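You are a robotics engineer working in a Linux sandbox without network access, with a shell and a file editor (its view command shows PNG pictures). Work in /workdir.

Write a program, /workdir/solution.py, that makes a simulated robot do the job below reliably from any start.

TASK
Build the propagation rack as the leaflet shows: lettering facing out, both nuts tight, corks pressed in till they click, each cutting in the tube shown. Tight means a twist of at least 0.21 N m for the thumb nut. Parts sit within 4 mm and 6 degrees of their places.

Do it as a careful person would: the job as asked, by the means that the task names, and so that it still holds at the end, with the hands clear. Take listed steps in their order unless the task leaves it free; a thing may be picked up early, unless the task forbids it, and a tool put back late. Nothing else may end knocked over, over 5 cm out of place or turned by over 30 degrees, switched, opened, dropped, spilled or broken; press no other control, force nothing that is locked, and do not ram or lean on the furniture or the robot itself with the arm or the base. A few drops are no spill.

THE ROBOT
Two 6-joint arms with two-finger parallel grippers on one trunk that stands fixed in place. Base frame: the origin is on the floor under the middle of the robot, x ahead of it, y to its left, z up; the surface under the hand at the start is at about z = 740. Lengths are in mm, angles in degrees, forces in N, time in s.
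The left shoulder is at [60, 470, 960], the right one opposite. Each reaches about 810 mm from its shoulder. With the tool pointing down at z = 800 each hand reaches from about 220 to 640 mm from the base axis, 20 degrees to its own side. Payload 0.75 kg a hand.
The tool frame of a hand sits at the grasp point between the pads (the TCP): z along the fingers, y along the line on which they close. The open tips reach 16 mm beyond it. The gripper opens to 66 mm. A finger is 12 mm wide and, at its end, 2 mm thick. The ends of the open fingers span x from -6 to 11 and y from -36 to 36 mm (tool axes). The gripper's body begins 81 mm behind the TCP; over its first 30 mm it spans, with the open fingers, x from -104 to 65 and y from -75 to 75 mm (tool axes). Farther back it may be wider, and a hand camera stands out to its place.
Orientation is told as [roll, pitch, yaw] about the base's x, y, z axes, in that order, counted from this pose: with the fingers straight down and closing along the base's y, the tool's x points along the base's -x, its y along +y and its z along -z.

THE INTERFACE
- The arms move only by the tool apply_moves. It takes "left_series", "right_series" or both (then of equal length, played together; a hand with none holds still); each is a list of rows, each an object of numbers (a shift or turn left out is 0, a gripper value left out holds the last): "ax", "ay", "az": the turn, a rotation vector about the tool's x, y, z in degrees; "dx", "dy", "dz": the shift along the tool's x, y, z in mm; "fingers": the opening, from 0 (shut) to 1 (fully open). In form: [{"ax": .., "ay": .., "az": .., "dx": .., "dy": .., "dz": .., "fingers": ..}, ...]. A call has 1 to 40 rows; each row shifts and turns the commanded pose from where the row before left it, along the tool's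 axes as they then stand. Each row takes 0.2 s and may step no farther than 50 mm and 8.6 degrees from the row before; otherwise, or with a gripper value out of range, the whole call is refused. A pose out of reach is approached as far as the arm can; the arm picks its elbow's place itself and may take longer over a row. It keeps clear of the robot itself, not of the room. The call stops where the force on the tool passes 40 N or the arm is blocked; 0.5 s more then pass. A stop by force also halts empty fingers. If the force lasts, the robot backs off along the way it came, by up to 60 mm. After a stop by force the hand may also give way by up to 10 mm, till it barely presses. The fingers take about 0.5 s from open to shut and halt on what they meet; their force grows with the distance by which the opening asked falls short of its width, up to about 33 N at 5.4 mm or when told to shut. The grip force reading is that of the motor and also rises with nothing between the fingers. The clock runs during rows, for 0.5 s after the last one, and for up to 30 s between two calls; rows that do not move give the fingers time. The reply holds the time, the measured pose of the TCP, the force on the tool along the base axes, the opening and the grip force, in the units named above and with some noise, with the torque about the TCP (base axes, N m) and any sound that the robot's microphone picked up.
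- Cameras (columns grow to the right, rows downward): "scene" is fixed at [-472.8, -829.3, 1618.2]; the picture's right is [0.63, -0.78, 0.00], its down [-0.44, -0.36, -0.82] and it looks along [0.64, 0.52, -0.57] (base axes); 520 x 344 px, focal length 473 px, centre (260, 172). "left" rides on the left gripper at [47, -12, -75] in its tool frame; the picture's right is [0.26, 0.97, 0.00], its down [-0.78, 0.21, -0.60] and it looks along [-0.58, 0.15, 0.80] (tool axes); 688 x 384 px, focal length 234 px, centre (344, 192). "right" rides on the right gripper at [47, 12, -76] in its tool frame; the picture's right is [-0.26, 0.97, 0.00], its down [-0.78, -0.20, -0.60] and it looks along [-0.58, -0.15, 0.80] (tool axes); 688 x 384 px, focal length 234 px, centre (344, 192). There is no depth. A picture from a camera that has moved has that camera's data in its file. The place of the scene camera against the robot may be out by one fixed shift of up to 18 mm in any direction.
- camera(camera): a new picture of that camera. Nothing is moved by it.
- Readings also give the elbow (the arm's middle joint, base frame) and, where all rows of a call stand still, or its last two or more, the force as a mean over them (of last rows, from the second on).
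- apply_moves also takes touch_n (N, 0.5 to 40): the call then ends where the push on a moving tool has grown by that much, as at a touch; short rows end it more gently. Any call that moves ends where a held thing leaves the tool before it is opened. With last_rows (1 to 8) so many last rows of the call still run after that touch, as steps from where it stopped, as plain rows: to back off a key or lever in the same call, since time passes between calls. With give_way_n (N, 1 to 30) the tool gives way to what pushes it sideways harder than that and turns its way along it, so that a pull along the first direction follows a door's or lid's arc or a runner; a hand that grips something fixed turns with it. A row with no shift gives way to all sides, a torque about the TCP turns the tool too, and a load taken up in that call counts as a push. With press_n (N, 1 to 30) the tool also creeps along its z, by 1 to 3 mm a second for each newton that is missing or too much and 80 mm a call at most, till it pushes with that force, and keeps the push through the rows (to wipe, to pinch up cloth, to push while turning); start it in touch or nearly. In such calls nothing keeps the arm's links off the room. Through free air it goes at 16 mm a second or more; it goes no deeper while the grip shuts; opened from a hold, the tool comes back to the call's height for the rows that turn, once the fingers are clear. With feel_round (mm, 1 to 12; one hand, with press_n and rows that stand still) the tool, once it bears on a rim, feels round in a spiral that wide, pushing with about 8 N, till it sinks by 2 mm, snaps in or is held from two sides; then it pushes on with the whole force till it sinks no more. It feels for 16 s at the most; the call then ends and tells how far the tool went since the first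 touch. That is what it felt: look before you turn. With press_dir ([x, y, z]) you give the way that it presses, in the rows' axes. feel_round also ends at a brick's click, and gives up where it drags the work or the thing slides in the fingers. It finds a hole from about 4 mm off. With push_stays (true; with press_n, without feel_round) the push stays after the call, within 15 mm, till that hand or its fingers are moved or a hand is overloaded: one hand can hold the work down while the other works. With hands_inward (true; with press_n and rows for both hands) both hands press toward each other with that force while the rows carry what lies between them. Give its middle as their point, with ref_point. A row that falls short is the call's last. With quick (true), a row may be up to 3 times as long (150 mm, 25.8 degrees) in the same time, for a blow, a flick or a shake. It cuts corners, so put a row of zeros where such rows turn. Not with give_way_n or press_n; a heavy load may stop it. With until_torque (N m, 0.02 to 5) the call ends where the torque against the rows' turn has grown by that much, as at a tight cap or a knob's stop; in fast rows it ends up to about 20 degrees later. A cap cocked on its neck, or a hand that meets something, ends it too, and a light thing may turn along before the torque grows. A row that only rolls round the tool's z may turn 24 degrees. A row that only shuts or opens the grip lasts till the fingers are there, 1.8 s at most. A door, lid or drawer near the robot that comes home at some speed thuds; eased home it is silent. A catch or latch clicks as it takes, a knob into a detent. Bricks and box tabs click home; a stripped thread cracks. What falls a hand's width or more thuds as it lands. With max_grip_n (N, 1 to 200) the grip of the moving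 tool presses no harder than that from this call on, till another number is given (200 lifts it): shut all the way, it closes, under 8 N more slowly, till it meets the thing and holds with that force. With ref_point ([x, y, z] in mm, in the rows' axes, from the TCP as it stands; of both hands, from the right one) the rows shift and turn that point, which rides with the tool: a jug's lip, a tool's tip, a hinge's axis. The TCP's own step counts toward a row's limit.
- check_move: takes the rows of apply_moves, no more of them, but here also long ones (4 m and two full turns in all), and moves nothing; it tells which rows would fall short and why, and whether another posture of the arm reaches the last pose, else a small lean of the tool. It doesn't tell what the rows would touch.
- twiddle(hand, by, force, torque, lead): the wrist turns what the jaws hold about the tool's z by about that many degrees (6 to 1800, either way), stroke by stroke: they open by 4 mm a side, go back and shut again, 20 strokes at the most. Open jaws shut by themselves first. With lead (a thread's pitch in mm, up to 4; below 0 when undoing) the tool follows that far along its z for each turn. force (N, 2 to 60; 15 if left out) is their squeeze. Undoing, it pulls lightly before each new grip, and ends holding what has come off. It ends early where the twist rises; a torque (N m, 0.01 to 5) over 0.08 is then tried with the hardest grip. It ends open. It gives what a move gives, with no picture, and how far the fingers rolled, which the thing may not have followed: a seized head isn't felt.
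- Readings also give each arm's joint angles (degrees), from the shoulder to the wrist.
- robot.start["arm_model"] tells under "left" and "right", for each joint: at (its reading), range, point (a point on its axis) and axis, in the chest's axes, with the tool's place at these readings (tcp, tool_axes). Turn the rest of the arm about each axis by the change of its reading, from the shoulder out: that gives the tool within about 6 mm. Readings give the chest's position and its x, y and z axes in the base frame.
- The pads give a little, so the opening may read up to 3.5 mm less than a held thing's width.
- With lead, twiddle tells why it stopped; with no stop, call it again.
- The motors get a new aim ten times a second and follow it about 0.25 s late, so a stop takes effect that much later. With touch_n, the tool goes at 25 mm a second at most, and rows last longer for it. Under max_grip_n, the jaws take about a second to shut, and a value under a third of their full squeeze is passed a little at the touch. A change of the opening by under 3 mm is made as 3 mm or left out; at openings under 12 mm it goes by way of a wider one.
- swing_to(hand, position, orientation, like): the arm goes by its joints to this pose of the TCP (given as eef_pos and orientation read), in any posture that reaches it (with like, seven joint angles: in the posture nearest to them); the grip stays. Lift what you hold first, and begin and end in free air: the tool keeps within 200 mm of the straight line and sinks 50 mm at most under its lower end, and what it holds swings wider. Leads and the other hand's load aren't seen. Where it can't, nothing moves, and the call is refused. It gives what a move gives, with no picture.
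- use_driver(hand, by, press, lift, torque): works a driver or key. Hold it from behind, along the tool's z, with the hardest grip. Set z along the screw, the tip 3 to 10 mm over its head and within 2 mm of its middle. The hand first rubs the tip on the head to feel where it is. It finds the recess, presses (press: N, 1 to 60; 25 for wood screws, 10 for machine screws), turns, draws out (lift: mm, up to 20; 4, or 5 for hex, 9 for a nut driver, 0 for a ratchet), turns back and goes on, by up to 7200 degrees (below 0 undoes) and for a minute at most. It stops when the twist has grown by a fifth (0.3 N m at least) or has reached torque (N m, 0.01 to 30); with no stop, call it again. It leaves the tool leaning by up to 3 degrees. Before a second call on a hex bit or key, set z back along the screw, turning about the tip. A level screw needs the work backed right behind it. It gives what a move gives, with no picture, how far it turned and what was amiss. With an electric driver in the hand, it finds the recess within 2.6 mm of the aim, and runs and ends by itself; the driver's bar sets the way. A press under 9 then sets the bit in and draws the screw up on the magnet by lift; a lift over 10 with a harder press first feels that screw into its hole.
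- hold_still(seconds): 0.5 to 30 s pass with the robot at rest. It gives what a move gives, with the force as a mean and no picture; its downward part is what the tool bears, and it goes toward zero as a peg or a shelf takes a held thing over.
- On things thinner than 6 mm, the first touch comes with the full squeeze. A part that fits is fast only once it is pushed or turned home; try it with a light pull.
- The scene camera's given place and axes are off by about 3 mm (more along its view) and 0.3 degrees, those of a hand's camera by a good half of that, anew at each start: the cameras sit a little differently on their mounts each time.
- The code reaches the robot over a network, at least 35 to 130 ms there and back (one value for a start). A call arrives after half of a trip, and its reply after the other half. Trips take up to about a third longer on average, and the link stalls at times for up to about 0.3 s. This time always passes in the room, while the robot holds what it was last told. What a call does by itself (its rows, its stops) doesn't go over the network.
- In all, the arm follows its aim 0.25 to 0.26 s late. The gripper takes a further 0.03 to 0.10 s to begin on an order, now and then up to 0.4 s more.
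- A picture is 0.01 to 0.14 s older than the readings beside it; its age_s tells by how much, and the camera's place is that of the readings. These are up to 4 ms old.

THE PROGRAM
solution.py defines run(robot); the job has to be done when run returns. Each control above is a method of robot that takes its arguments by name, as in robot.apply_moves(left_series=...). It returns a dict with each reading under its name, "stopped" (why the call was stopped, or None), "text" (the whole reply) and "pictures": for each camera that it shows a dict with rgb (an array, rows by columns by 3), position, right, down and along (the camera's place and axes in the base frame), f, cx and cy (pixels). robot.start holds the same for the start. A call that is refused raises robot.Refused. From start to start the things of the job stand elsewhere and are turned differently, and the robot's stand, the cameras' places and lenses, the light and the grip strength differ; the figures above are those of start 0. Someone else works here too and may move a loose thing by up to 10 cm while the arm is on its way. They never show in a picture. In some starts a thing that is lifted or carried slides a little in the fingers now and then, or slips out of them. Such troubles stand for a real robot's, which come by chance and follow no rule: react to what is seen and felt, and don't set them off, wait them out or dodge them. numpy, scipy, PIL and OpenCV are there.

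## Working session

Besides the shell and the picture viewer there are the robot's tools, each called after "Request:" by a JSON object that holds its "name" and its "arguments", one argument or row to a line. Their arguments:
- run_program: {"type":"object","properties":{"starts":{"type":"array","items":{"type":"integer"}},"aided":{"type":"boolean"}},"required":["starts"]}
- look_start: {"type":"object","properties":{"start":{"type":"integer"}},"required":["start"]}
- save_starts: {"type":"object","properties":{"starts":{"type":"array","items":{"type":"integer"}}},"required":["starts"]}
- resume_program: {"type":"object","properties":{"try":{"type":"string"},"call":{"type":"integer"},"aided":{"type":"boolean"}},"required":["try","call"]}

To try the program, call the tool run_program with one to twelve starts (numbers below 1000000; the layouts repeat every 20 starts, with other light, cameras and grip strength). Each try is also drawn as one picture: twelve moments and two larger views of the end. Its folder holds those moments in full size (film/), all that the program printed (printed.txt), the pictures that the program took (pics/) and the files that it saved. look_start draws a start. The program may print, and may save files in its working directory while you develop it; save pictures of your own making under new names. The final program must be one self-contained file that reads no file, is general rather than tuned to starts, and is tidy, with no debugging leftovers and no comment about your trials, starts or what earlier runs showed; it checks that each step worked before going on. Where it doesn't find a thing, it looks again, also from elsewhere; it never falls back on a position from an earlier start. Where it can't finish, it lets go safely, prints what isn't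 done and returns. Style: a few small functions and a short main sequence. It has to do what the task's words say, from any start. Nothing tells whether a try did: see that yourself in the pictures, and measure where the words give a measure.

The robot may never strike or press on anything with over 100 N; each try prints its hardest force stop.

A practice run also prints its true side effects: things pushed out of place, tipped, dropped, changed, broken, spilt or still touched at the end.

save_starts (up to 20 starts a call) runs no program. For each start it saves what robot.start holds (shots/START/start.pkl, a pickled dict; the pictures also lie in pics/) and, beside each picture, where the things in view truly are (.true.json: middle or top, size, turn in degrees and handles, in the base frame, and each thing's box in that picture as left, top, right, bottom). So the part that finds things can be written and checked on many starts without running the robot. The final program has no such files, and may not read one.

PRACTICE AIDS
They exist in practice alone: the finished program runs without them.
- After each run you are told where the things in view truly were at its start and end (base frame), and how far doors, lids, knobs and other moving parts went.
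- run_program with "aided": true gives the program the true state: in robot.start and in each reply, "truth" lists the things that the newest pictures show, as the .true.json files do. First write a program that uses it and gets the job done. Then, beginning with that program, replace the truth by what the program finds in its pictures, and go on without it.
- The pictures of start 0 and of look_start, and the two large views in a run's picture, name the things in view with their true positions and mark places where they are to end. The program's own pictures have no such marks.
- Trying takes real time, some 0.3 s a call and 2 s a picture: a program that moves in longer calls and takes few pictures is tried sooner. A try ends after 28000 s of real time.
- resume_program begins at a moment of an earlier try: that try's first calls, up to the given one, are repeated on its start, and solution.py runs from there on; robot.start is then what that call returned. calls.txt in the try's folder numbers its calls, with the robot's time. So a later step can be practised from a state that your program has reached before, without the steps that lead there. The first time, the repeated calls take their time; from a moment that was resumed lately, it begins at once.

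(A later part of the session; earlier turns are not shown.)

```bash
cd /workdir; cat src/00_head.py src/10_solids.py src/15_shapes.py src/20_arm.py
```

```text
"""Builds the propagation rack with two arms and their hand cameras.

The arms are first calibrated from a round of pictures.  Every part has a small 3D model that is
fitted to the edges in the pictures: before it is picked, in the hand, and again where it ends.
Lengths are in mm, angles in degrees, and a pose is a 4x4 matrix in the robot's base frame.
"""
import itertools

import cv2
import numpy as np
from numpy.linalg import inv, norm
from scipy import ndimage
from scipy.optimize import linear_sum_assignment
from scipy.spatial import ConvexHull
from scipy.spatial.distance import cdist
from scipy.spatial.transform import Rotation

TABLE = 740.0
X, Y, Z = np.eye(3)
RANDOM = np.random.default_rng(0)


class Trouble(Exception):
    """A step did not work."""


class Hopeless(Exception):
    """There is no use in trying again."""


# ---------------------------------------------------------------- poses

def shift(x=0.0, y=0.0, z=0.0):
    pose = np.eye(4)
    pose[:3, 3] = x, y, z
    return pose


def spin(axis, angle):
    """Turns about axis 0, 1 or 2, one for each angle given."""
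    angle = np.radians(angle)
    pose = np.tile(np.eye(4), np.shape(angle) + (1, 1))
    i, j = (axis + 1) % 3, (axis + 2) % 3
    pose[..., i, i] = pose[..., j, j] = np.cos(angle)
    pose[..., j, i], pose[..., i, j] = np.sin(angle), -np.sin(angle)
    return pose


def nudge(step):
    """The pose made of a shift (step[:3]) and a rotation vector (step[3:])."""
    pose = shift(*step[:3])
    pose[:3, :3] = cv2.Rodrigues(np.radians(np.asarray(step[3:], float)))[0]
    return pose


def step_between(a, b):
    """The shift and rotation vector, in the axes of a, that lead from a to b."""
    change = inv(a) @ b
    return np.r_[change[:3, 3], Rotation.from_matrix(change[:3, :3]).as_rotvec(degrees=True)]


def adjoint(pose):
    """The matrix that turns a small step in this frame into the same motion as seen from outside it."""
    turn = pose[:3, :3]
    return np.block([[turn, np.radians(np.cross(pose[:3, 3], turn.T)).T], [0 * turn, turn]])


def put(pose, points):
    """Points given in a frame, as seen from outside it."""
    return np.asarray(points, float) @ np.swapaxes(pose[..., :3, :3], -1, -2) + (
        pose[:3, 3] if pose.ndim == 2 else pose[..., None, :3, 3])


def unit(vectors):
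    return vectors / np.maximum(norm(vectors, axis=-1, keepdims=True), 1e-9)


def frame(origin, z_axis, x_hint=X):
    """The pose at origin with this z axis and its x axis as near to x_hint as can be."""
    z = unit(np.asarray(z_axis, float))
    y = unit(np.cross(z, np.asarray(x_hint) + [1e-4, 2e-4, 3e-4]))
    pose = shift(*origin)
    pose[:3, :3] = np.c_[np.cross(y, z), y, z]
    return pose


def tilt(pose):
    """How far the z axis leans from straight up."""
    return np.degrees(np.arccos(np.clip(pose[..., 2, 2], -1, 1)))


def heading(vector):
    return np.degrees(np.arctan2(vector[..., 1], vector[..., 0]))


def pointing(at, yaw=0.0, lean=0.0, roll=0.0):
    """A tool pose: the fingers point down and lean by `lean` toward the heading `yaw`."""
    return shift(*at) @ spin(2, yaw) @ spin(1, 180 - lean) @ spin(0, roll)


# ---------------------------------------------------------------- solids

def corners(*ranges):
    return np.array(list(itertools.product(*ranges)), float)


def ring(radius, z, count=12, x=0.0, y=0.0):
    angle = np.arange(count) * 2 * np.pi / count
    return np.c_[x + radius * np.cos(angle), y + radius * np.sin(angle), np.full(count, z)]


def hull(points):
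    """A convex solid as its face planes (outward normal, offset)."""
    return np.unique(ConvexHull(points).equations.round(4), axis=0)


def plane_heights(solids, points):
    planes = np.vstack(solids)
    return points @ planes[:, :3].T + planes[:, 3], np.cumsum([0] + [len(s) for s in solids[:-1]])


def distances(solids, points):
    """From each point to each solid; too small near corners, negative inside."""
    heights, firsts = plane_heights(solids, points)
    return np.maximum.reduceat(heights, firsts, -1)


def hidden(solids, eye, points, grow=0.0):
    """Which points lie behind or in one of the solids, grown by so much."""
    heights, firsts = plane_heights(solids, np.vstack([eye, points]))
    near, far = heights[0] - grow, heights[1:] - grow
    cut = near / np.where(abs(near - far) < 1e-9, 1e-9, near - far)
    enter = np.where(near > 0, np.where(far > 0, 2, cut), 0)
    leave = np.where((near <= 0) & (far > 0), cut, 1)
    return (np.maximum.reduceat(enter, firsts, 1) < np.minimum.reduceat(leave, firsts, 1)).any(1)


def placed(solids, pose):
    back = inv(pose)
    return [planes @ back for planes in solids]


def balls(start, end, count):
    """A row of spheres (x, y, z, radius)."""
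    return np.linspace(start, end, count)


def carried(poses, spheres):
    centres = put(poses, spheres[:, :3])
    return np.concatenate([centres, np.broadcast_to(spheres[:, 3:], centres.shape[:-1] + (1,))], -1)


def ball_gaps(some, others):
    """The least gap from each set of spheres to the other spheres."""
    apart = cdist(some[..., :3].reshape(-1, 3), others[:, :3]) - others[:, 3]
    return (apart.min(1).reshape(some.shape[:-1]) - some[..., 3]).min(-1)


# One finger, with y counted from its pad; then the rest of the hand; both in tool axes.
FINGER_SOLIDS = [
    hull(np.vstack([corners((-3, 7), (0, 2), (17,)), corners((19,), (6, 21), (-40,)),
                    corners((-31,), (9, 24), (-55,)), corners((20,), (8, 24), (-60,))])),
    hull(np.vstack([ring(9, y, 8, 19.5, -51.5) for y in (7, 25)])[:, [0, 2, 1]]),
    hull(corners((-24, 21), (9, 24), (-81, -58)))]
HAND_SOLIDS = [hull(corners((-22, 22), (-75, 75), (-106, -83))), hull(corners((-25, 30), (-24, 24), (-200, -106))),
               hull(corners((-112, -62), (-22, 22), (-136, -96)))]
FINGER_BALLS = np.vstack([
    [[-1.5, 1, 15.5, 1.5], [2, 1, 15.5, 1.5], [5.5, 1, 15.5, 1.5]],
    *[np.c_[x, y, z, r] for z, y, r, low, high in [
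        ([11.5] * 3, [2.2] * 3, [2.2] * 3, -3, 6), ([6] * 3, [3.2] * 3, [3] * 3, -4.5, 6.5),
        ([-1] * 3, [4.5] * 3, [4] * 3, -6, 7), ([-10] * 3, [6.5] * 3, [5] * 3, -9, 8),
        ([-21] * 3, [9] * 3, [6.5] * 3, -12, 9), ([-35] * 3, [12] * 3, [8] * 3, -16, 11),
        ([-52] * 3, [16] * 3, [11] * 3, -21, 18)] for x in [np.linspace(low, high, 3)]],
    balls((-12, 17, -71, 14), (10, 17, -71, 14), 2)])
HAND_BALLS = np.vstack([
    balls((-10, -62, -95, 16), (-10, 62, -95, 16), 7), balls((10, -62, -95, 16), (10, 62, -95, 16), 7),
    np.c_[corners((-96,), (-11, 11), (-110,)), [15] * 2], np.c_[corners((-76,), (-11, 11), (-122,)), [15] * 2],
    [[-102, 0, -122, 18], [-48, 0, -130, 18], [51, -12, -79, 15], [51, 12, -79, 15]],
    balls((0, 0, -130, 33), (0, 0, -205, 38), 3)])


def hand_solids(width):
    finger = placed(FINGER_SOLIDS, shift(y=width / 2))
    return finger + [planes * [1, -1, 1, 1] for planes in finger] + HAND_SOLIDS


def hand_balls(width):
    finger = FINGER_BALLS + [0, width / 2, 0, 0]
    return np.vstack([finger, finger * [1, -1, 1, 1], HAND_BALLS])


# ---------------------------------------------------------------- models of the things

class Shape:
    """A rigid model: convex solids, and points along its edges to be looked for in pictures."""

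    def __init__(self):
        self.solids, self.rods = [], []
        self.edges = np.zeros((0, 4, 3))    # point, step to the next one, normals of its faces (one at a hole)
        self.tones = np.zeros(0, int)
        self.skin = np.zeros((0, 3))

    def edge(self, points, steps, normals, others, tone):
        self.edges = np.vstack([self.edges, np.stack(np.broadcast_arrays(points, steps, normals, others), 1)])
        self.tones = np.r_[self.tones, [tone] * len(points)]

    def line(self, start, end, normal, other, tone):
        count = int(np.sqrt(norm(end - start)) * 1.4 + 0.31)
        step = (end - start) / count
        self.edge(start + np.outer(np.arange(count) + 0.5, step), step, normal, other, tone)

    def block(self, xs, ys, zs, tone):
        self.solids.append(hull(corners(xs, ys, zs)))
        self.skin = np.vstack([self.skin, corners(*[np.linspace(*r, int((r[1] - r[0]) / 12) + 2) for r in (xs, ys, zs)])])
        limits, axes = np.array([xs, ys, zs], float), np.eye(3)
        for axis, a, b in itertools.product(range(3), (0, 1), (0, 1)):
            i, j = (axis + 1) % 3, (axis + 2) % 3
            ends = limits[i, a] * axes[i] + limits[j, b] * axes[j] + np.outer(limits[axis], axes[axis])
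            self.line(*ends, (2 * a - 1) * axes[i], (2 * b - 1) * axes[j], tone)
        return self

    def circle(self, radius, z, x, y, face, side, tone):
        count = int(radius * 0.8 + 10.13)
        out = ring(1, 0, count)
        self.edge(ring(radius, z, count, x, y), np.cross(Z, out) * radius * 2 * np.pi / count,
                  face * Z, out * side, tone)

    def rod(self, start, end, radius, tone):
        """The two sides of something round, which shift with the viewpoint."""
        self.rods.append((frame(start, np.subtract(end, start)), norm(np.subtract(end, start)), radius, tone))
        return self

    def drum(self, radius, zs, tone):
        self.solids.append(hull(np.vstack([ring(radius, z) for z in zs])))
        self.skin = np.vstack([self.skin] + [ring(radius, z, 8) for z in np.linspace(*zs, int((zs[1] - zs[0]) / 8) + 2)])
        self.rod(zs[0] * Z, zs[1] * Z, radius, tone)
        for z, face in zip(zs, (-1, 1)):
            self.circle(radius, z, 0, 0, face, 1, tone)
        return self

    def lump(self, points):
        """A solid without edges to look for."""
        self.solids.append(hull(points))
        self.skin = np.vstack([self.skin, points])
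        return self

    def bores(self, radius, z, xs=(0,), y=0, face=1):
        for x in xs:
            self.circle(radius, z, x, y, face, 0, self.tones[0])
        return self

    def recess(self, length, width, z, xs=(0,), y=0):
        for x in xs:
            rim = corners((x - length / 2, x + length / 2), (y - width / 2, y + width / 2), (z,))[[0, 2, 3, 1, 0]]
            for start, end in zip(rim, rim[1:]):
                self.line(start, end, Z, 0 * Z, self.tones[0])
        return self

    def balls(self):
        return np.c_[self.skin, np.zeros(len(self.skin))]

    def outline(self, eye):
        """The edges that face the eye: points, steps, the way out (0 if there is none), tones."""
        points, steps, first, second = np.swapaxes(self.edges, 0, 1)
        sight = unit(eye - points)
        facing = np.stack([(first * sight).sum(1), (second * sight).sum(1)])
        shown = facing.max(0) > 0.08
        out = np.where(second.any(1)[:, None], (first + second) * (facing.min(0) < 0)[:, None], np.cross(Z, steps))
        parts = [(points[shown], steps[shown], out[shown], self.tones[shown])]
        for pose, length, radius, tone in self.rods:
            count, aside = int(np.sqrt(length) * 1.4 + 0.31), put(inv(pose), eye)[:2]
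            for side in (-1, 1) if norm(aside) > 1.2 * radius else ():
                out = (pose @ spin(2, heading(aside) + side * np.degrees(np.arccos(radius / norm(aside)))))[:3, 0]
                step = np.tile(pose[:3, 2] * length / count, (count, 1))
                parts.append((pose[:3, 3] + radius * out + step.cumsum(0) - step / 2, step,
                              np.tile(out, (count, 1)), np.full(count, tone)))
        return [np.concatenate(column) for column in zip(*parts)]


GREY, PINE, WALNUT, BRASS, CORK, STEM, BLACK, GLASS, SHADE, GREEN, PINK, WHITE, PURPLE = range(13)
SOCKETS, STUDS, SLOTS = (-90, -30, 30, 90), (-145, 145), (-84, -28, 28, 84)

# The base's origin is in its top face, with x along it and y toward its back; the trays stand alike.
BASE = (Shape().block((-170, 170), (-50, 50), (-25.5, 0), GREY).bores(13.2, 0, SOCKETS, 12)
        .recess(16.7, 28.6, 0, STUDS, 12).recess(81.4, 6, 0, y=-36))
RAIL = Shape().block((-164.8, 164.8), (-21.9, 21.9), (0.9, 11.9), WALNUT).bores(13.6, 12, SOCKETS).bores(3.85, 12, STUDS)
PLATE = Shape().block((-39.7, 39.7), (-2.4, 2.4), (0, 42), BLACK)
UPRIGHT = (Shape().block((-7.9, 7.9), (-21.7, 21.7), (0, 60), WALNUT).block((-7.8, 7.8), (-13.7, 13.7), (-15, 0), WALNUT)
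           .drum(2.85, (60, 81.8), BRASS))
NUT = Shape().drum(14.8, (7, 16), BRASS).drum(7.5, (0, 7), BRASS).bores(2.9, 16).bores(2.9, 0, face=-1)
STOPPER = Shape().drum(14.9, (0.3, 12), CORK).drum(9.2, (-10, 0.3), CORK).bores(7.3, 12).bores(4, -10, face=-1)
TUBE = Shape().drum(12.4, (0, 110), GLASS)
CUTTING = (Shape().drum(3.2, (2, 167), STEM).drum(3.7, (134, 141), BRASS)
           .rod((0, 5, 141.5), (0, 18, 149.5), 1.6, STEM).rod((0, 18, 149.5), (0, 30, 159.5), 1.5, STEM)
           .lump(np.vstack([corners((-2, 2), (3, 6), (140,)), corners((-2, 2), (28, 32), (160,)), [(0, 16, 152)]]))
           .lump(np.array([(0, 28, 158), (-15, 34, 169), (15, 34, 169), (-22, 45, 179), (22, 45, 179), (0, 48, 186),
                           (-14, 62, 189), (14, 62, 189), (0, 52, 178), (0, 76, 196)])))
STALK = np.linspace((0, 9, 143.3), (0, 28, 157.3), 6)     # of the leaf, which stands off toward y
LEAF = np.array([(0, 36, 172), (-9, 42, 180), (9, 42, 180), (0, 48, 184), (-8, 55, 189), (8, 55, 189), (0, 62, 191)])
PARTS_TRAY = (Shape().block((-110, 110), (-110, 110), (0, 8.7), PINE).block((-100, 100), (55, 105), (8.7, 24.7), PINE)
              .block((-50, 50), (-90, -70), (8.7, 21.7), PINE))
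PLANT_TRAY = (Shape().block((-115, 115), (-100, 100), (0, 8.3), PINE).block((-110, 110), (-80, -40), (8.3, 43.3), PINE)
              .block((-110, 110), (8, 32), (8.3, 63.3), PINE).bores(13.5, 43.3, SLOTS, -60).bores(4.5, 63.3, SLOTS, 20))
LEAFLET = Shape().lump(corners((-225, 225), (0, 330), (-4, 1)))     # x along its foot, z out of its face
PLATFORM = Shape().lump(corners((-260, 186), (-620, 620), (600, 838)))
FAR_SIDE = Shape().lump(corners((660, 1100), (-900, 900), (600, 840)))     # of the table, where other things may lie
# ---------------------------------------------------------------- the arms

UPPER_ARM, FOREARM, HAND_LENGTH = np.array([59.55, 0, 300]), 300.0, 199.7
JOINT_LOW = np.array([-170, -95, 30, -168, 10, -170])     # the elbow and the wrist stay bent
JOINT_HIGH = np.array([170, 66, 165, 168, 122, 170])
UPPER_BALLS = np.vstack([balls((0, 0, 0, 70), (0, 0, 300, 42), 6), [[60, 0, 300, 42]]])
FORE_BALLS = balls((0, 0, 60, 34), (0, 0, 270, 38), 6)
OPENING, CAMERA_PLACE = 66.0, (47.2, -12.5, -75.4)     # the left camera; the right one mirrors it


def link_poses(q):
    """Upper arm, forearm and tool, seen from the shoulder."""
    upper = spin(2, q[..., 0]) @ spin(1, q[..., 1])
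    fore = upper @ shift(*UPPER_ARM) @ spin(1, q[..., 2])
    wrist = fore @ shift(z=FOREARM) @ spin(2, q[..., 3]) @ spin(1, q[..., 4])
    return upper, fore, wrist @ shift(z=HAND_LENGTH) @ spin(2, q[..., 5])


def joint_angles(tool):
    """The joints that give this tool pose, seen from the shoulder; NaN if it is too far."""
    wrist = tool[..., :3, 3] - HAND_LENGTH * tool[..., :3, 2]
    upper, crank = norm(UPPER_ARM), np.arctan2(UPPER_ARM[0], UPPER_ARM[2])
    cos = ((wrist ** 2).sum(-1) - upper ** 2 - FOREARM ** 2) / (2 * upper * FOREARM)
    bend = np.arccos(np.where(abs(cos) <= 1, cos, np.nan))
    shoulder = (np.arctan2(norm(wrist[..., :2], axis=-1), wrist[..., 2]) - crank
                - np.arctan2(FOREARM * np.sin(bend), upper + FOREARM * cos))
    waist, shoulder, elbow = heading(wrist), np.degrees(shoulder), np.degrees(bend + crank)
    rest = spin(1, -shoulder - elbow) @ spin(2, -waist) @ tool
    return np.stack([waist, shoulder, elbow, heading(rest[..., :3, 2]), tilt(rest),
                     heading(rest[..., 2, :2] * [-1, 1])], -1)


def lead(q, way):
    """How far the joints' aims must lead, against gravity and friction, when they turn that way."""
    reach = norm(put(link_poses(q)[1], [0, 0, FOREARM])[:2]) / 600
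    fore, roll, bend = np.radians([q[1] + q[2], q[3], q[4]])
    sag = [0, -1.51 * reach, -.47, .6 * np.sin(fore) * np.sin(bend) * np.sin(roll),
           -.31 * (np.cos(fore) * np.sin(bend) + np.sin(fore) * np.cos(bend) * np.cos(roll)), 0]
    return sag + np.tanh(way / 0.25) * [.26, .87 * reach, .32, .08, .08, .2]


class Arm:
    """One arm.  Joint angles are as read; poses are true ones, by the calibration in `errors`."""

    def __init__(self, robot, side):
        self.robot, self.side = robot, side
        self.shoulder = shift(*robot.start["chest position"]) @ shift(*robot.start["arm_model"][side]["point"][1])
        self.errors = np.zeros((3, 6))    # of the shoulder's pose, the joints and the camera's pose
        self.read(robot.start)
        self.aim = self.read_pose
        picture = robot.start["pictures"][side]
        self.mount = inv(self.read_pose) @ frame(picture["position"], picture["along"], picture["right"])
        self.mount[:3, 3] = np.multiply(CAMERA_PLACE, [1, np.sign(self.shoulder[1, 3]), 1])
        self.other = self.held = None
        self.clicks = 0

    def read(self, reply):
        turn = Rotation.from_euler("xyz", reply[self.side + "_orientation"], degrees=True).as_rotvec(degrees=True)
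        self.read_pose = nudge(np.r_[reply[self.side + "_eef_pos"], turn]) @ spin(1, 180)
        self.q, self.posture = joint_angles(inv(self.shoulder) @ self.read_pose), reply[self.side + "_joint angles"]
        self.width, self.force = reply[self.side + "_gripper_width"], np.array(reply[self.side + "_contact_force"])

    def order(self, control, **options):
        """Calls one of the robot's controls and keeps both arms' readings up to date."""
        reply = getattr(self.robot, control)(**options)
        self.read(reply)
        self.other.read(reply)
        self.clicks += any(sound in str(reply.get("heard")) for sound in ("snap", "click"))
        return reply

    def links(self, q):
        return [self.shoulder @ nudge(self.errors[0]) @ link for link in link_poses(q + self.errors[1])]

    def tool(self, q=None):
        return self.links(self.q if q is None else q)[2]

    def camera(self, q):
        return self.tool(q) @ self.mount @ nudge(self.errors[2])

    def solve(self, tool, slack=0):
        """The joints for these tool poses; NaN where they are out of range."""
        q = joint_angles(inv(self.shoulder @ nudge(self.errors[0])) @ tool) - self.errors[1]
        return np.where(((q > JOINT_LOW - slack) & (q < JOINT_HIGH + slack)).all(-1, keepdims=True), q, np.nan)

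    def reach(self, tool):
        q = self.solve(tool, 8)
        if np.isnan(q).any():
            raise Trouble("the %s arm cannot reach there" % self.side)
        return q

    def body(self, q, width=None, load=True):
        """The spheres that stand for the arm and what it holds."""
        upper, fore, tool = self.links(q)
        parts = [(upper, UPPER_BALLS), (fore, FORE_BALLS), (tool, hand_balls(self.width if width is None else width))]
        if self.held and load:
            parts.append((tool @ self.held.grip, self.held.shape.balls()))
        return np.concatenate([carried(pose, spheres) for pose, spheres in parts], -2)

    def rows_along(self, path):
        rows = []
        for goal in self.shoulder @ link_poses(np.array(path))[2]:
            rows.append(dict(zip(("dx", "dy", "dz", "ax", "ay", "az"), step_between(self.aim, goal).tolist())))
            self.aim = goal
        return rows

    def ease_to(self, aim):
        start = joint_angles(inv(self.shoulder) @ self.aim)
        self.move(self.rows_along(np.linspace(start, aim, int(abs(aim - start).max() * 1.3) + 4)[1:]) + [{}])

    def send(self, rows, **options):
        """Plays the rows; gives the last reply."""
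        for first in range(0, len(rows), 40):
            reply = self.order("apply_moves", **{self.side + "_series": rows[first:first + 40]}, **options)
            if reply["stopped"]:
                self.aim = self.read_pose
                break
        return reply

    def move(self, rows):
        reply = self.send(rows)
        if reply["stopped"]:
            raise Trouble("the %s arm was stopped: %s" % (self.side, reply["stopped"]))
        return reply

    def settle(self, goal):
        """Makes a small move with an aim that is given outright, since rows let the aim drift."""
        aim = goal + lead(goal, goal - self.q)
        pose = self.shoulder @ link_poses(aim)[2]
        angles = Rotation.from_matrix((pose @ spin(1, 180))[:3, :3]).as_euler("xyz", degrees=True)
        try:
            reply = self.order("swing_to", hand=self.side, position=pose[:3, 3].tolist(), orientation=angles.tolist(),
                               like=list(self.posture))
        except self.robot.Refused:
            return self.ease_to(aim)
        self.aim = self.read_pose if reply["stopped"] else pose

    def travel(self, *goals, pace=1.0):
        """Goes straight by the joints from goal to goal, starting and ending gently."""
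        rows = []
        for before, goal in zip((self.q,) + goals, goals):
            start = joint_angles(inv(self.shoulder) @ self.aim)
            for count in itertools.count(2):
                share = np.linspace(0, 1, count + 1)
                path = start + np.outer((share + (1 - np.cos(np.pi * share)) / 2) / 2, goal + lead(goal, goal - before) - start)
                poses = link_poses(path)[2]
                steps = inv(poses[:-1]) @ poses[1:]
                turns = Rotation.from_matrix(steps[:, :3, :3]).magnitude()
                if norm(steps[:, :3, 3], axis=1).max() < 48 * pace and np.degrees(turns.max()) < 8.3 * pace:
                    break
            rows += self.rows_along(path[1:]) + [{}]
        self.move(rows + [{}])

    def glide(self, goal, stride=6.0):
        """Moves the tool along a straight line, as far as the arm can follow it."""
        step = step_between(self.tool(), goal)
        count = int(max(norm(step[:3]) / stride, norm(step[3:]) / 4)) + 1
        path = self.solve(np.array([self.tool() @ nudge(step * share) for share in np.linspace(0, 1, count + 1)[1:]]), 7)
        path = path[np.logical_and.accumulate(np.isfinite(path[:, 0]))]
        if len(path):
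            self.move(self.rows_along([q + lead(q, (q - before) * count) for before, q in zip([self.q, *path], path)]) + [{}])

    def open_to(self, width):
        self.send([{"fingers": min(width / OPENING, 1.0)}, {}])

    def shut(self, force):
        self.send([{"fingers": 0.0}, {}, {}], max_grip_n=force)


class Approach:
    """Brings a tool to its goal along a line, step by step.  The large joints never turn back, since
    their friction would throw the tool aside: the wrist brings a point of the tool back to the line."""

    def __init__(self, arm, goal, line, point=(0, 0, 0), breadth=15.0):
        self.arm, self.goal, self.line, self.point, self.breadth = arm, goal, line, point, breadth
        self.fix = np.zeros(6)      # a step about the wrist that makes up for what has been seen to go amiss
        arm.settle(arm.reach(shift(*-self.left() * line) @ goal))
        note("    settled", self.left(), step_between(shift(*-self.left() * line) @ goal, arm.tool()))

    def left(self):
        return (put(self.goal, self.point) - put(self.arm.tool(), self.point)) @ self.line

    def aim_for(self, tool, source):
        """The joints' aims that bring the tool to this pose, coming along the line from near the source."""
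        wrist = shift(*put(tool, [0, 0, -HAND_LENGTH]))
        fix = wrist @ nudge(self.fix) @ inv(wrist)
        q = self.arm.reach(fix @ tool)
        return q + lead(q, q - self.arm.reach(shift(*-12 * self.line) @ fix @ source))

    def step(self, left, gain=0.5, in_touch=False, wander=0.0):
        """Goes to this distance from the goal and learns from where the tool ends."""
        arm, line, tool = self.arm, self.line, shift(*-left * self.line) @ self.goal
        arm.ease_to(self.aim_for(tool, tool))
        miss = put(arm.tool(), self.point) - put(tool, self.point)
        twist = np.radians(tool[:3, :3] @ step_between(tool, arm.tool())[3:]) @ line
        across, lever = np.eye(3) - np.outer(line, line), tool[:3, :3] @ np.add(self.point, [0, 0, HAND_LENGTH])
        effect = np.vstack([across @ np.cross(np.eye(3), lever).T, self.breadth * line, 30 * across])
        wanted = np.r_[RANDOM.normal(0, wander, 4) - np.r_[across @ miss, self.breadth * twist], 0, 0, 0]
        turn = np.linalg.lstsq(effect, wanted, rcond=None)[0]
        sunk = (np.cross(turn, lever) + miss * (not in_touch)) @ line
        self.fix += gain * np.r_[-sunk * line, np.degrees(turn)]
        note("    stop", left, miss, np.degrees(twist))

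    def push(self, force, until=lambda: False):
        """Leans on what the tool touches, harder and harder up to this force, and eases off again."""
        arm, start = self.arm, self.left()
        touch = self.aim_for(*[shift(*-start * self.line) @ self.goal] * 2)
        for depth in np.arange(4, 2.5 * force, 3.5):
            self.step(start - depth, 0.6, True)
            note("   push", depth, arm.force, self.left())
            if until() or -arm.force @ self.line > force or norm(arm.force) > 36 or self.left() < start - 8:
                break
        arm.ease_to(touch)

    def through(self, *stops):
        """Goes from stop to stop, unless something is in the way; tells whether it got there."""
        for left in stops:
            self.step(left)
            if self.left() > left + 8:
                return False
        return True
```

```bash
cd /workdir; cat src/30_calib.py src/40_fit.py src/45_world.py
```

```text
# ---------------------------------------------------------------- pictures and calibration

def ramp(value, none, full):
    return np.clip((value - none) / (full - none), 0, 1)


# How well a colour suits each material, from its redness, yellowness and lightness (all logarithms).
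TONES = {
    GREY: lambda r, y, l: ramp(abs(r) + abs(y), .2, .1) * ramp(l, -.9, -.5),
    PINE: lambda r, y, l: ramp(r + y, .06, .14) * ramp(r - .45 * y, .1, .06) * ramp(r, 0, .03) * ramp(y, 1.1, .8),
    WALNUT: lambda r, y, l: ramp(r - .3 * y, .1, .16) * ramp(l, -.25, -.45) * ramp(y, .03, .12) * ramp(y, 1.3, 1),
    BRASS: lambda r, y, l: ramp(y - 2 * r, .1, .45) * ramp(r, .05, .13),
    CORK: lambda r, y, l: ramp(r - .22 * y + .11 * l, .06, .1) * ramp(y - .6 * r, -.02, .03) * ramp(l - r, -1.4, -1.1),
    STEM: lambda r, y, l: ramp(r - .07 * y, 0, -.07) * ramp(y, .15, .35),
    BLACK: lambda r, y, l: ramp(l, -.55, -.85) * ramp(abs(r) + abs(y), .8, .5),
    GLASS: lambda r, y, l: ramp(r, .15, .05) * ramp(l, -1.4, -.9),
    SHADE: lambda r, y, l: ramp(l, -.25, -.5) * ramp(abs(r) + abs(y), .3, .15),
    GREEN: lambda r, y, l: ramp(r - .3 * y, -.02, -.08) * ramp(y, .8, .6) * ramp(y, 0, .06) * ramp(l, -.3, -.6),
    PINK: lambda r, y, l: ramp(r, .08, .16) * ramp(y - .5 * r, .04, -.02) * ramp(y, -.2, -.1) * ramp(l, -.75, -.45),
    WHITE: lambda r, y, l: ramp(abs(r) + abs(y), .25, .12) * ramp(l, -.7, -.4),
    PURPLE: lambda r, y, l: ramp(r - .5 * y, .05, .14) * ramp(r, 0, .06) * ramp(y, .3, .15) * ramp(l + 2 * y, -.3, -.55)}


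class Shot:
    """A picture from a hand's camera, with the state of both arms when it was taken."""

    def __init__(self, arm):
        arm.order("hold_still", seconds=0.5)
        picture = arm.robot.camera(camera=arm.side)["pictures"][arm.side]
        self.arm, self.rgb = arm, np.asarray(picture["rgb"], np.uint8)
        self.f, self.centre = picture["f"], np.array([picture["cx"], picture["cy"]]) - 0.5
        self.size, self.maps = np.array(self.rgb.shape[1::-1]), {}
        self.q, self.hands = arm.q, {hand: (hand.q, hand.width) for hand in (arm, arm.other)}
        self.locate()
        grid = np.stack(np.meshgrid(np.arange(4, self.size[0], 8), np.arange(4, self.size[1], 8)), -1) - 0.5
        far = put(self.pose, 600 * self.rays(grid.reshape(-1, 2)))
        self.covered = hidden(self.blockers, self.eye, far, 1.0).reshape(grid.shape[:2]).astype(np.float32)
        self.white = np.percentile(self.rgb[::4, ::4][self.free()[::4, ::4]].mean(1), 85)

    @property
    def eye(self):
        return self.pose[:3, 3]

    def level(self, tone, colours):
        red, green, blue = np.moveaxis(np.log(colours / self.arm.cast + np.float32(8)), -1, 0)
        return TONES[tone](red - green, green - blue, (red + green + blue) / 3 - float(np.log(self.white + 8)))

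    def layers(self, tone):
        """Two maps in bytes: where this tone is seen, and where anything is."""
        if tone not in self.maps:
            level = self.level(tone, cv2.blur(self.rgb, (2, 2)))
            self.maps = {tone: np.uint8(255 * self.free()[..., None] * np.dstack([level, np.ones_like(level)]))}
        return self.maps[tone]

    def locate(self):
        self.pose = self.arm.camera(self.q)
        self.blockers = [solid for arm, (q, width) in self.hands.items()
                         for solid in placed(hand_solids(width), arm.tool(q))]

    def pixels(self, points):
        seen = (points - self.eye) @ self.pose[:3, :3]
        return seen[..., :2] / np.maximum(seen[..., 2:], 1e-3) * self.f + self.centre

    def colours(self, points):
        columns, rows = self.pixels(points).round().astype(int).clip(0, self.size - 1).T
        return self.rgb[rows, columns]

    def inside(self, pixels, margin=3):
        return ((pixels > margin) & (pixels < self.size - 1 - margin)).all(-1)

    def rays(self, pixels):
        """Directions in the camera's own axes."""
        return unit(np.concatenate([(pixels - self.centre) / self.f, np.ones_like(pixels[..., :1])], -1))

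    def free(self):
        """The mask of all that no hand covers."""
        return cv2.resize(self.covered, tuple(self.size)) < 0.2


def balance_white(arm, shots):
    """Most bright things in the room are grey; their colour is this camera's cast."""
    colours = np.vstack([shot.rgb[shot.free()][::23] for shot in shots if shot.arm is arm]) + 1.0
    colours = colours[colours.mean(1) > np.percentile(colours.mean(1), 35)]
    arm.cast = np.median(colours / colours.mean(1)[:, None], 0).astype(np.float32)


def improve(residuals, values, spread, scale):
    """One robust Gauss-Newton step for values that are known to be about 0 +- spread."""
    errors = residuals(values)
    slopes = np.zeros((len(errors), len(values)))
    for i in np.flatnonzero(spread):
        slopes[:, i] = (residuals(values + 1e-3 * spread[i] * (np.arange(len(values)) == i)) - errors) * 1e3
    weighted = slopes.T / (1 + (errors / scale) ** 2) ** 2 / scale ** 2
    normal = weighted @ slopes + np.eye(len(values))
    pull = weighted @ errors + values / np.where(spread > 0, spread, 1)
    return values - spread * np.linalg.solve(normal, pull)


def matched_rays(shots):
    """Features that two pictures share: the numbers of both pictures and the ray in each."""
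    sift, found = cv2.SIFT_create(900, contrastThreshold=0.012), []
    for shot in shots:
        keys, looks = sift.detectAndCompute(cv2.cvtColor(shot.rgb, cv2.COLOR_RGB2GRAY), shot.free().astype(np.uint8))
        found.append((shot.rays(np.array([key.pt for key in keys]) - 0.25), np.sqrt(looks / looks.sum(1)[:, None])))
    pairs, rays = [], []
    for (i, (rays_i, looks_i)), (j, (rays_j, looks_j)) in itertools.combinations(enumerate(found), 2):
        unlike = 1 - looks_i @ looks_j.T
        best, two = unlike.argmin(1), np.partition(unlike, 1, axis=1)
        good = (unlike.argmin(0)[best] == np.arange(len(best))) & (two[:, 0] < 0.6 * two[:, 1])
        pairs += [(i, j)] * good.sum()
        rays.append(np.stack([rays_i[good], rays_j[best[good]]], 1))
    return np.array(pairs), np.vstack(rays)


def calibrate(arms, shots):
    """Finds the errors of both arms that make the rays to each shared feature meet; gives those features' places."""
    pairs, rays = matched_rays(shots)
    spread = np.tile([1, 1, .5, .1, .1, .1, 1, 1, 1, 2.5, 2.5, 2.5, 1, 1, 2.5, .15, .15, .15], 2)

    def sight_lines(values):
        cameras = np.zeros((len(shots), 4, 4))
        for arm, errors in zip(arms, values.reshape(2, 3, 6)):
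            arm.errors = errors
            own = [shot.arm is arm for shot in shots]
            cameras[own] = arm.camera(np.array([shot.q for shot in shots])[own])
        ends = cameras[pairs]
        both = np.einsum("nkij,nkj->nki", ends[..., :3, :3], rays)
        return both[:, 0], both[:, 1], unit(ends[:, 1, :3, 3] - ends[:, 0, :3, 3]), ends[..., :3, 3]

    def misses(values):
        a, b, line, _ = sight_lines(values)
        skew = (np.cross(a, b) * line).sum(1)
        return np.degrees(skew / np.sqrt(2.01 - (a * line).sum(1) ** 2 - (b * line).sum(1) ** 2))

    values = np.zeros(36)
    for scale in (6, 4, 3, 2, 1.3, .8, .5, .3, .2, .15, .15):
        a, b, line, _ = sight_lines(values)
        meet = np.degrees(np.arccos((b * line).sum(1)) - np.arccos((a * line).sum(1))) > -2 * scale
        keep = meet & (abs(misses(values)) < 5 * scale + 0.5) & ((a * b).sum(1) > 0.2)
        pairs, rays = pairs[keep], rays[keep]
        values = improve(misses, values, spread, scale)
    a, b, _, eyes = sight_lines(values)
    for shot in shots:
        shot.locate()
    across = np.cross(a, b)
    depth = (np.cross(eyes[:, 1] - eyes[:, 0], b) * across).sum(1) / (across ** 2).sum(1)
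    return (eyes[:, 0] + a * depth[:, None])[(abs(misses(values)) < 0.15) & (norm(across, axis=1) > 0.15)]


# ---------------------------------------------------------------- fitting a model to pictures

class Thing:
    """A thing of the job.  While an arm holds it, `grip` is its pose in that arm's tool frame."""

    def __init__(self, name, shape, pose=None):
        self.name, self.shape, self.rest = name, shape, pose
        self.arm = self.grip = self.width = self.margin = self.colours = self.last = None

    @property
    def pose(self):
        return self.arm.tool() @ self.grip if self.arm else self.rest

    @pose.setter
    def pose(self, pose):
        self.rest, self.grip = pose, inv(self.arm.tool()) @ pose if self.arm else None

    def pose_in(self, shot):
        return self.arm.tool(shot.hands[self.arm][0]) @ self.grip if self.arm else self.rest

    def points(self):
        return put(self.pose, self.shape.skin[::3])


def edge_clues(shape, pose, pivot, shot, blockers, reach):
    """For each edge point in view: how far it moves across the edge, in pixels, for a step about
    the pivot, and the offsets and strengths of the three best edges that the picture has there."""
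    points, steps, out, tones = shape.outline(put(inv(pose), shot.eye))
    points, steps, out = put(pose, points), steps @ pose[:3, :3].T, out @ pose[:3, :3].T
    seen = shot.inside(shot.pixels(points))
    if seen.any():
        seen[seen] = ~hidden(shot.blockers, shot.eye, points[seen], 1.0)
    if seen.any():
        own = [] if shape is TUBE else placed(shape.solids, pose)
        seen[seen] = ~hidden(blockers + own, shot.eye, points[seen], -0.4)
    if not seen.any():
        return None
    points, steps, out, tones = points[seen], steps[seen], out[seen], tones[seen]
    pixels = shot.pixels(points)
    along = (shot.pixels(points + steps / 10) - pixels) * 10
    weight, along = np.minimum(norm(along, axis=1) / 4, 1.5), unit(along)
    across = along[:, ::-1] * [1, -1]
    across *= np.where(((shot.pixels(points + out / 10) - pixels) * across).sum(1) < 0, -1, 1)[:, None]
    line = (pixels[:, None] + np.arange(-reach - 3, reach + 4)[:, None] * across[:, None]).astype(np.float32)
    colours = sum(cv2.remap(shot.rgb, line + np.float32(side * along[:, None]), None, cv2.INTER_LINEAR,
                            borderMode=cv2.BORDER_REPLICATE).astype(np.float32) for side in (-1.2, 0, 1.2)) / 3
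    change = colours[:, 3:-1] - colours[:, 1:-3]
    grey = change.mean(2)
    contrast = np.sqrt(grey ** 2 + 2 * ((change - grey[..., None]) ** 2).sum(2))
    before, here, after = contrast[:, :-2], contrast[:, 1:-1], contrast[:, 2:]
    offsets = np.arange(-reach, reach + 1) + (after - before) / np.maximum(4 * here - 2 * before - 2 * after, 1e-3)
    power = here / (colours[:, 3:-3].mean(2) + 30)
    strength = np.where((here > before) & (here >= after), power ** 2 / (power ** 2 + 0.07 ** 2), 0)
    for tone in set(tones):
        level = shot.level(tone, colours[tones == tone])
        inner, outer, rim = level[:, 1:-5], level[:, 5:-1], out[tones == tone].any(1)[:, None]
        stands_out = 1 - 0.45 * outer * (tone not in (GREY, PINE, GLASS))
        least = {BRASS: 0.45, CORK: 0.3}.get(tone, 0.2)     # brass may glare white
        strength[tones == tone] *= least + (1 - least) * np.where(rim, inner * stands_out, np.maximum(inner, outer))
    best = np.argsort(-strength, 1)[:, :3]
    depth = (points - shot.eye) @ shot.pose[:3, 2]
    gain = np.c_[across * shot.f, -((pixels - shot.centre) * across).sum(1)] / depth[:, None]
    gain = gain @ shot.pose[:3, :3].T @ pivot[:3, :3]
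    slopes = np.c_[gain, np.radians(np.cross(put(inv(pivot), points), gain))]
    return slopes, np.take_along_axis(offsets, best, 1), np.take_along_axis(strength, best, 1), weight, pixels, across


def best_step(slopes, offsets, strength, weight, spread):
    """Tries many steps of about this spread and narrows down on the one that meets most edges."""
    random = np.random.default_rng(0)
    few = random.permutation(len(weight))[:250]
    slopes, offsets, strength, weight = (a[few].astype(np.float32) for a in (slopes, offsets, strength, weight))
    middle, scatter = np.zeros(6), np.diag(spread ** 2)
    for count in (900, 400, 300, 200):
        steps = np.vstack([middle, random.multivariate_normal(middle, scatter, count)])
        moved = steps.astype(np.float32) @ slopes.T
        blur = np.clip(moved.std(0).mean() / 3, 0.8, 2.5)
        score = (strength / (1 + ((moved[..., None] - offsets) / blur) ** 2)).max(2) @ weight / weight.sum()
        score -= 0.006 * ((steps / spread) ** 2).sum(1)
        elite = steps[np.argsort(-score)[:count // 25]]
        middle, scatter = elite[0], np.cov(elite.T) * 0.7 + scatter * 0.03
    return middle


class Fit:
    """The pose of a shape that suits the pictures best, starting from a pose that is good to `spread`
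    (three shifts and three turns about the pivot).  `match` is the share of its edges found there;
    `normal` and `pull` are its equations."""

    def __init__(self, shape, pose, shots, spread, around=(), pivot=None):
        spread, step = np.array(spread, float) + 1e-3, np.zeros(6)
        pivot = pose if pivot is None else pivot
        self.pose, self.step, self.match, self.seen = pose, step, 0.0, 0.0
        self.normal, self.pull = np.zeros((6, 6)), np.zeros(6)
        scenes = [(shot, in_sight(around, shot, shape)) for shot in shots]
        wide = spread[:3].max() + np.radians(spread[3:].max()) * norm(put(inv(pivot) @ pose, shape.skin), axis=1).max()
        for stage in range(3):
            moved = pivot @ nudge(step)
            clues = [edge_clues(shape, moved @ inv(pivot) @ pose, moved, shot, blockers,
                                4 if stage else int(np.clip(2.5 * wide * shot.f / norm(moved[:3, 3] - shot.eye), 4, 28)))
                     for shot, blockers in scenes]
            if not any(clues):
                return
            slopes, offsets, strength, weight = (np.concatenate(c) for c in list(zip(*filter(None, clues)))[:4])
            change = np.zeros(6) if stage else best_step(slopes, offsets, strength, weight, spread)
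            for blur in (1.5, 1.0, 0.8):
                misses = offsets - (slopes @ change)[:, None]
                trust = strength / (1 + (misses / blur) ** 2) ** 2
                miss, trust = np.take_along_axis(misses, trust.argmax(1)[:, None], 1)[:, 0], trust.max(1) * weight / 1.5
                normal = slopes.T * trust @ slopes
                change = change + np.linalg.solve(normal + np.diag(spread ** -2), slopes.T @ (trust * miss) - (step + change) / spread ** 2)
            step = step_between(np.eye(4), nudge(step) @ nudge(change))
        self.step, self.pose, self.seen = step, pivot @ nudge(step) @ inv(pivot) @ pose, weight.sum()
        self.match = (strength * (abs(misses) < 1.2)).max(1) @ weight / self.seen
        self.normal, self.pull = normal, normal @ step + step / spread ** 2


def fit_together(world, arm, plays, shots):
    """Fits things to several pictures at once, as this arm sees them.  A play is a list of things that
    move together, a pivot and a spread; each picture by the other arm has some play of its own.
    Gives the evidence for each play's first thing."""
    leaders = list(plays)
    plays = leaders + [([shot], plays[-1][1], [1.2, 1.2, 1.2, .15, .15, .15]) for shot in shots if shot.arm is not arm]
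    total = np.zeros(6 * len(plays))
    for breadth in (1.3, 0.4):
        normal, pull = np.eye(len(total)), -total
        for ((thing, *_), pivot, _), shot in itertools.product(leaders, shots):
            rows = np.hstack([((thing in members) - (shot in members)) * adjoint(inv(pivot) @ centre) * spread
                              for members, centre, spread in plays])
            fit = Fit(thing.shape, thing.pose_in(shot), [shot], breadth * norm(rows, axis=1), world.but(thing), pivot)
            trust = ramp(fit.match, .2, .6)
            normal, pull = normal + trust * rows.T @ fit.normal @ rows, pull + trust * rows.T @ fit.pull
        change = np.linalg.solve(normal, pull)
        total += change
        for (members, centre, spread), step in zip(plays, change.reshape(-1, 6)):
            for member in members:
                member.pose = centre @ nudge(step * spread) @ inv(centre) @ member.pose
    matches = [evidence(world, thing, shots) for (thing, *_), _, _ in leaders]
    note("  together", "".join("\n     %s %s" % (getattr(m[0], "name", "shot"), t * sp) for (m, _, sp), t in zip(plays, total.reshape(-1, 6))), np.array(matches))
    return matches


def evidence(world, thing, shots):
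    """By how much the share of the thing's edges that these pictures show in their places is enough."""
    clues = [edge_clues(thing.shape, thing.pose_in(shot), shift(), shot, in_sight(world.but(thing), shot, thing.shape), 3)
             for shot in shots]
    found = sum((strength * (abs(offsets) < 1.2)).max(1) @ weight for _, offsets, strength, weight, *_ in filter(None, clues))
    return found / (sum(clue[3].sum() for clue in filter(None, clues)) + 1) - ENOUGH[thing.shape]


def in_sight(things, shot, sought):
    """All that can hide this shape in this picture, but for the hands.  Only a tube shows through a tube."""
    solids = [np.array([[0, 0, 1, -TABLE + 2.0]])]
    for thing in things:
        if thing.shape is not TUBE or sought is not TUBE:
            solids += placed(thing.shape.solids, thing.pose_in(shot))
    return solids


# ---------------------------------------------------------------- moving clear of things

class World:
    """The arms and all that is known of the things on the table."""

    def __init__(self, robot):
        self.robot = robot
        self.arms = left, right = Arm(robot, "left"), Arm(robot, "right")
        left.other, right.other = right, left
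        self.things, self.rack = [Thing("platform", PLATFORM, shift())], []     # the rack: the base and all that is on it

    def add(self, name, shape, pose=None):
        self.things.append(Thing(name, shape, pose))
        return self.things[-1]

    def of(self, shape):
        return [thing for thing in self.things if thing.shape is shape]

    def clicks(self):
        return sum(arm.clicks for arm in self.arms)

    def but(self, *left_out):
        """The things whose places are known, but for these."""
        return [thing for thing in self.things if thing not in left_out and thing.pose is not None]


def gaps(spheres, things):
    """The least gap from each set of spheres to the table and to those of the things that no hand holds."""
    centres, radii = spheres[..., :3].reshape(-1, 3), spheres[..., 3].ravel()
    gap = np.minimum(centres[:, 2] - TABLE - radii, 30)
    for thing in things:
        if not thing.arm:
            skin, local = thing.shape.skin, put(inv(thing.pose), centres)
            near = np.maximum(skin.min(0) - local, local - skin.max(0)).max(1) - radii < gap
            gap[near] = np.minimum(gap[near], distances(thing.shape.solids, local[near]).min(1) - radii[near])
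    return gap.reshape(spheres.shape[:-1]).min(-1)


def room_for(arm, q, things):
    """How much room the arm and its load have in these postures; the other arm is given a wider berth."""
    body = arm.body(q)
    return np.minimum(gaps(body, things), ball_gaps(body, arm.other.body(arm.other.q)))


def strain(q):
    """Grows where an arm is stretched out or near a joint's end; infinite where it cannot go."""
    near = np.minimum(q - JOINT_LOW, JOINT_HIGH - q) / [10, 8, 14, 15, 14, 15]
    return np.nan_to_num(np.exp(-near).sum(-1) + np.abs(q[..., 3]) / 300, nan=np.inf)


def route(arm, goal, things):
    """Postures that lead to the goal with room to spare; none if there is no way."""
    ends, carries_tube = np.array([arm.q, goal]), bool(arm.held) and arm.held.shape is TUBE
    tools, end_room = arm.tool(ends), room_for(arm, ends, things)

    def clear(a, b):
        path = np.linspace(a, b, int(abs(b - a) @ [.7, .7, .5, .25, .25, .15]) + 3)
        poses = arm.tool(path)
        if carries_tube and tilt(poses @ arm.held.grip).max() > 25:
            return False
        away = cdist(poses[:, :3, 3], tools[:, :3, 3])
        return (room_for(arm, path, things) > np.minimum((end_room - 1 + growth * away).min(1), margin)).all()

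    def legs(a, b):
        """The postures that lead from a to b, if they are clear; a tube is set upright again and again."""
        stops = list(np.linspace(a, b, 2 + carries_tube * int(abs(b - a).max() / 55 + 0.55)))
        for i in range(1, len(stops) - 1):
            top = arm.tool(stops[i]) @ arm.held.grip @ shift(z=100)
            stops[i] = arm.solve(frame(top[:3, 3], Z, top[:3, 0]) @ shift(z=-100) @ inv(arm.held.grip))
        return stops if np.isfinite(stops).all() and all(map(clear, stops, stops[1:])) else []

    def near(end):
        ways = RANDOM.normal([-20, 0, 100], [50, 50, 70], (30, 3)) * RANDOM.uniform(0.3, 1.3, (30, 1))
        vias = arm.solve(np.array([shift(*way) @ tools[end] @ shift(z=-RANDOM.uniform(0, 60)) for way in ways]))
        return [ends[end]] + [via for via in vias[np.isfinite(vias[:, 0])][:14] if clear(ends[end], via)]

    for margin, growth in ((24, .2), (14, .08), (6, 0), (6, 0)) if end_room[1] > 0 else ():
        if way := legs(*ends):
            return way[1:]
        paths = [np.array([ends[0], a, b, goal]) for a, b in itertools.product(near(0), near(1))]
        for path in sorted(paths, key=lambda path: norm(np.diff(path, axis=0), axis=1).sum())[:90]:
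            if way := legs(path[1], path[2]):
                return [q for before, q in zip([ends[0], *way], [*way, goal]) if (q != before).any()]
    return []


def go(world, arm, tool, may_ask=True):
    """Moves an arm round all things; it may ask the other arm to make room."""
    goal = arm.reach(tool)
    if abs(goal - arm.q).max() > 1.5:
        way = route(arm, goal, world.but())
        if not way and not arm.other.held and may_ask:
            park(world, arm.other, False)
            way = route(arm, goal, world.but())
        if not way:
            raise Trouble("the %s arm finds no clear way" % arm.side)
        arm.travel(*way, pace=0.6 if arm.held else 0.9)


def park(world, arm, may_ask=True):
    go(world, arm, pointing((280, np.sign(arm.shoulder[1, 3]) * 430, 1070)), may_ask)


def view(world, arm, points, eyes=(), avoid=None, distance=185, flattest=100):
    """Takes a picture of these points, if it can, from another direction than from these eyes."""
    if arm.width < OPENING - 2:
        arm.open_to(OPENING)
    middle, count = points.mean(0), 4000
    tools = (shift(*middle) @ spin(2, RANDOM.uniform(0, 360, count)) @ spin(1, 180 - RANDOM.uniform(0, flattest, count))
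             @ spin(2, RANDOM.uniform(0, 360, count)))
    far = RANDOM.choice([.9, 1, 1.1, 1.2, 1.35, 1.5, 1.8, 2.3], count) * distance
    tools[:, :3, 3] -= np.einsum("nij,nj->ni", tools[:, :3, :3], arm.mount[:3, 3] + np.outer(far, [-.33, 0, .94]))
    q, places = arm.solve(tools), (tools @ arm.mount)[:, :3, 3]
    cost = strain(q) + norm(np.nan_to_num(q - arm.q), axis=1) / 300 + far / distance
    for eye in eyes:
        cost += 2.5 * np.maximum(unit(places - middle) @ unit(eye - middle) - 0.3, 0) ** 2
    blockers = placed(hand_solids(arm.other.width), arm.other.tool()) + [
        solid for thing in world.but() if not thing.arm and thing.shape is not TUBE
        and distances(thing.shape.solids, put(inv(thing.pose), points)).min() > 1 for solid in placed(thing.shape.solids, thing.pose)]
    best = np.argsort(cost)[:min(250, np.isfinite(cost).sum())]
    if len(best):
        room = room_for(arm, q[best], world.but() + [Thing("far side", FAR_SIDE, shift())])
        best = best[(room > 24) & (avoid is None or ball_gaps(arm.body(q[best]), avoid) > 15)]
    for i in sorted(best[:40], key=lambda i: cost[i] + 4 * hidden(blockers, places[i], points).mean())[:4]:
        way = route(arm, q[i], world.but())
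        if way:
            arm.travel(*way, pace=0.9)
            return [Shot(arm)]
    return []
```

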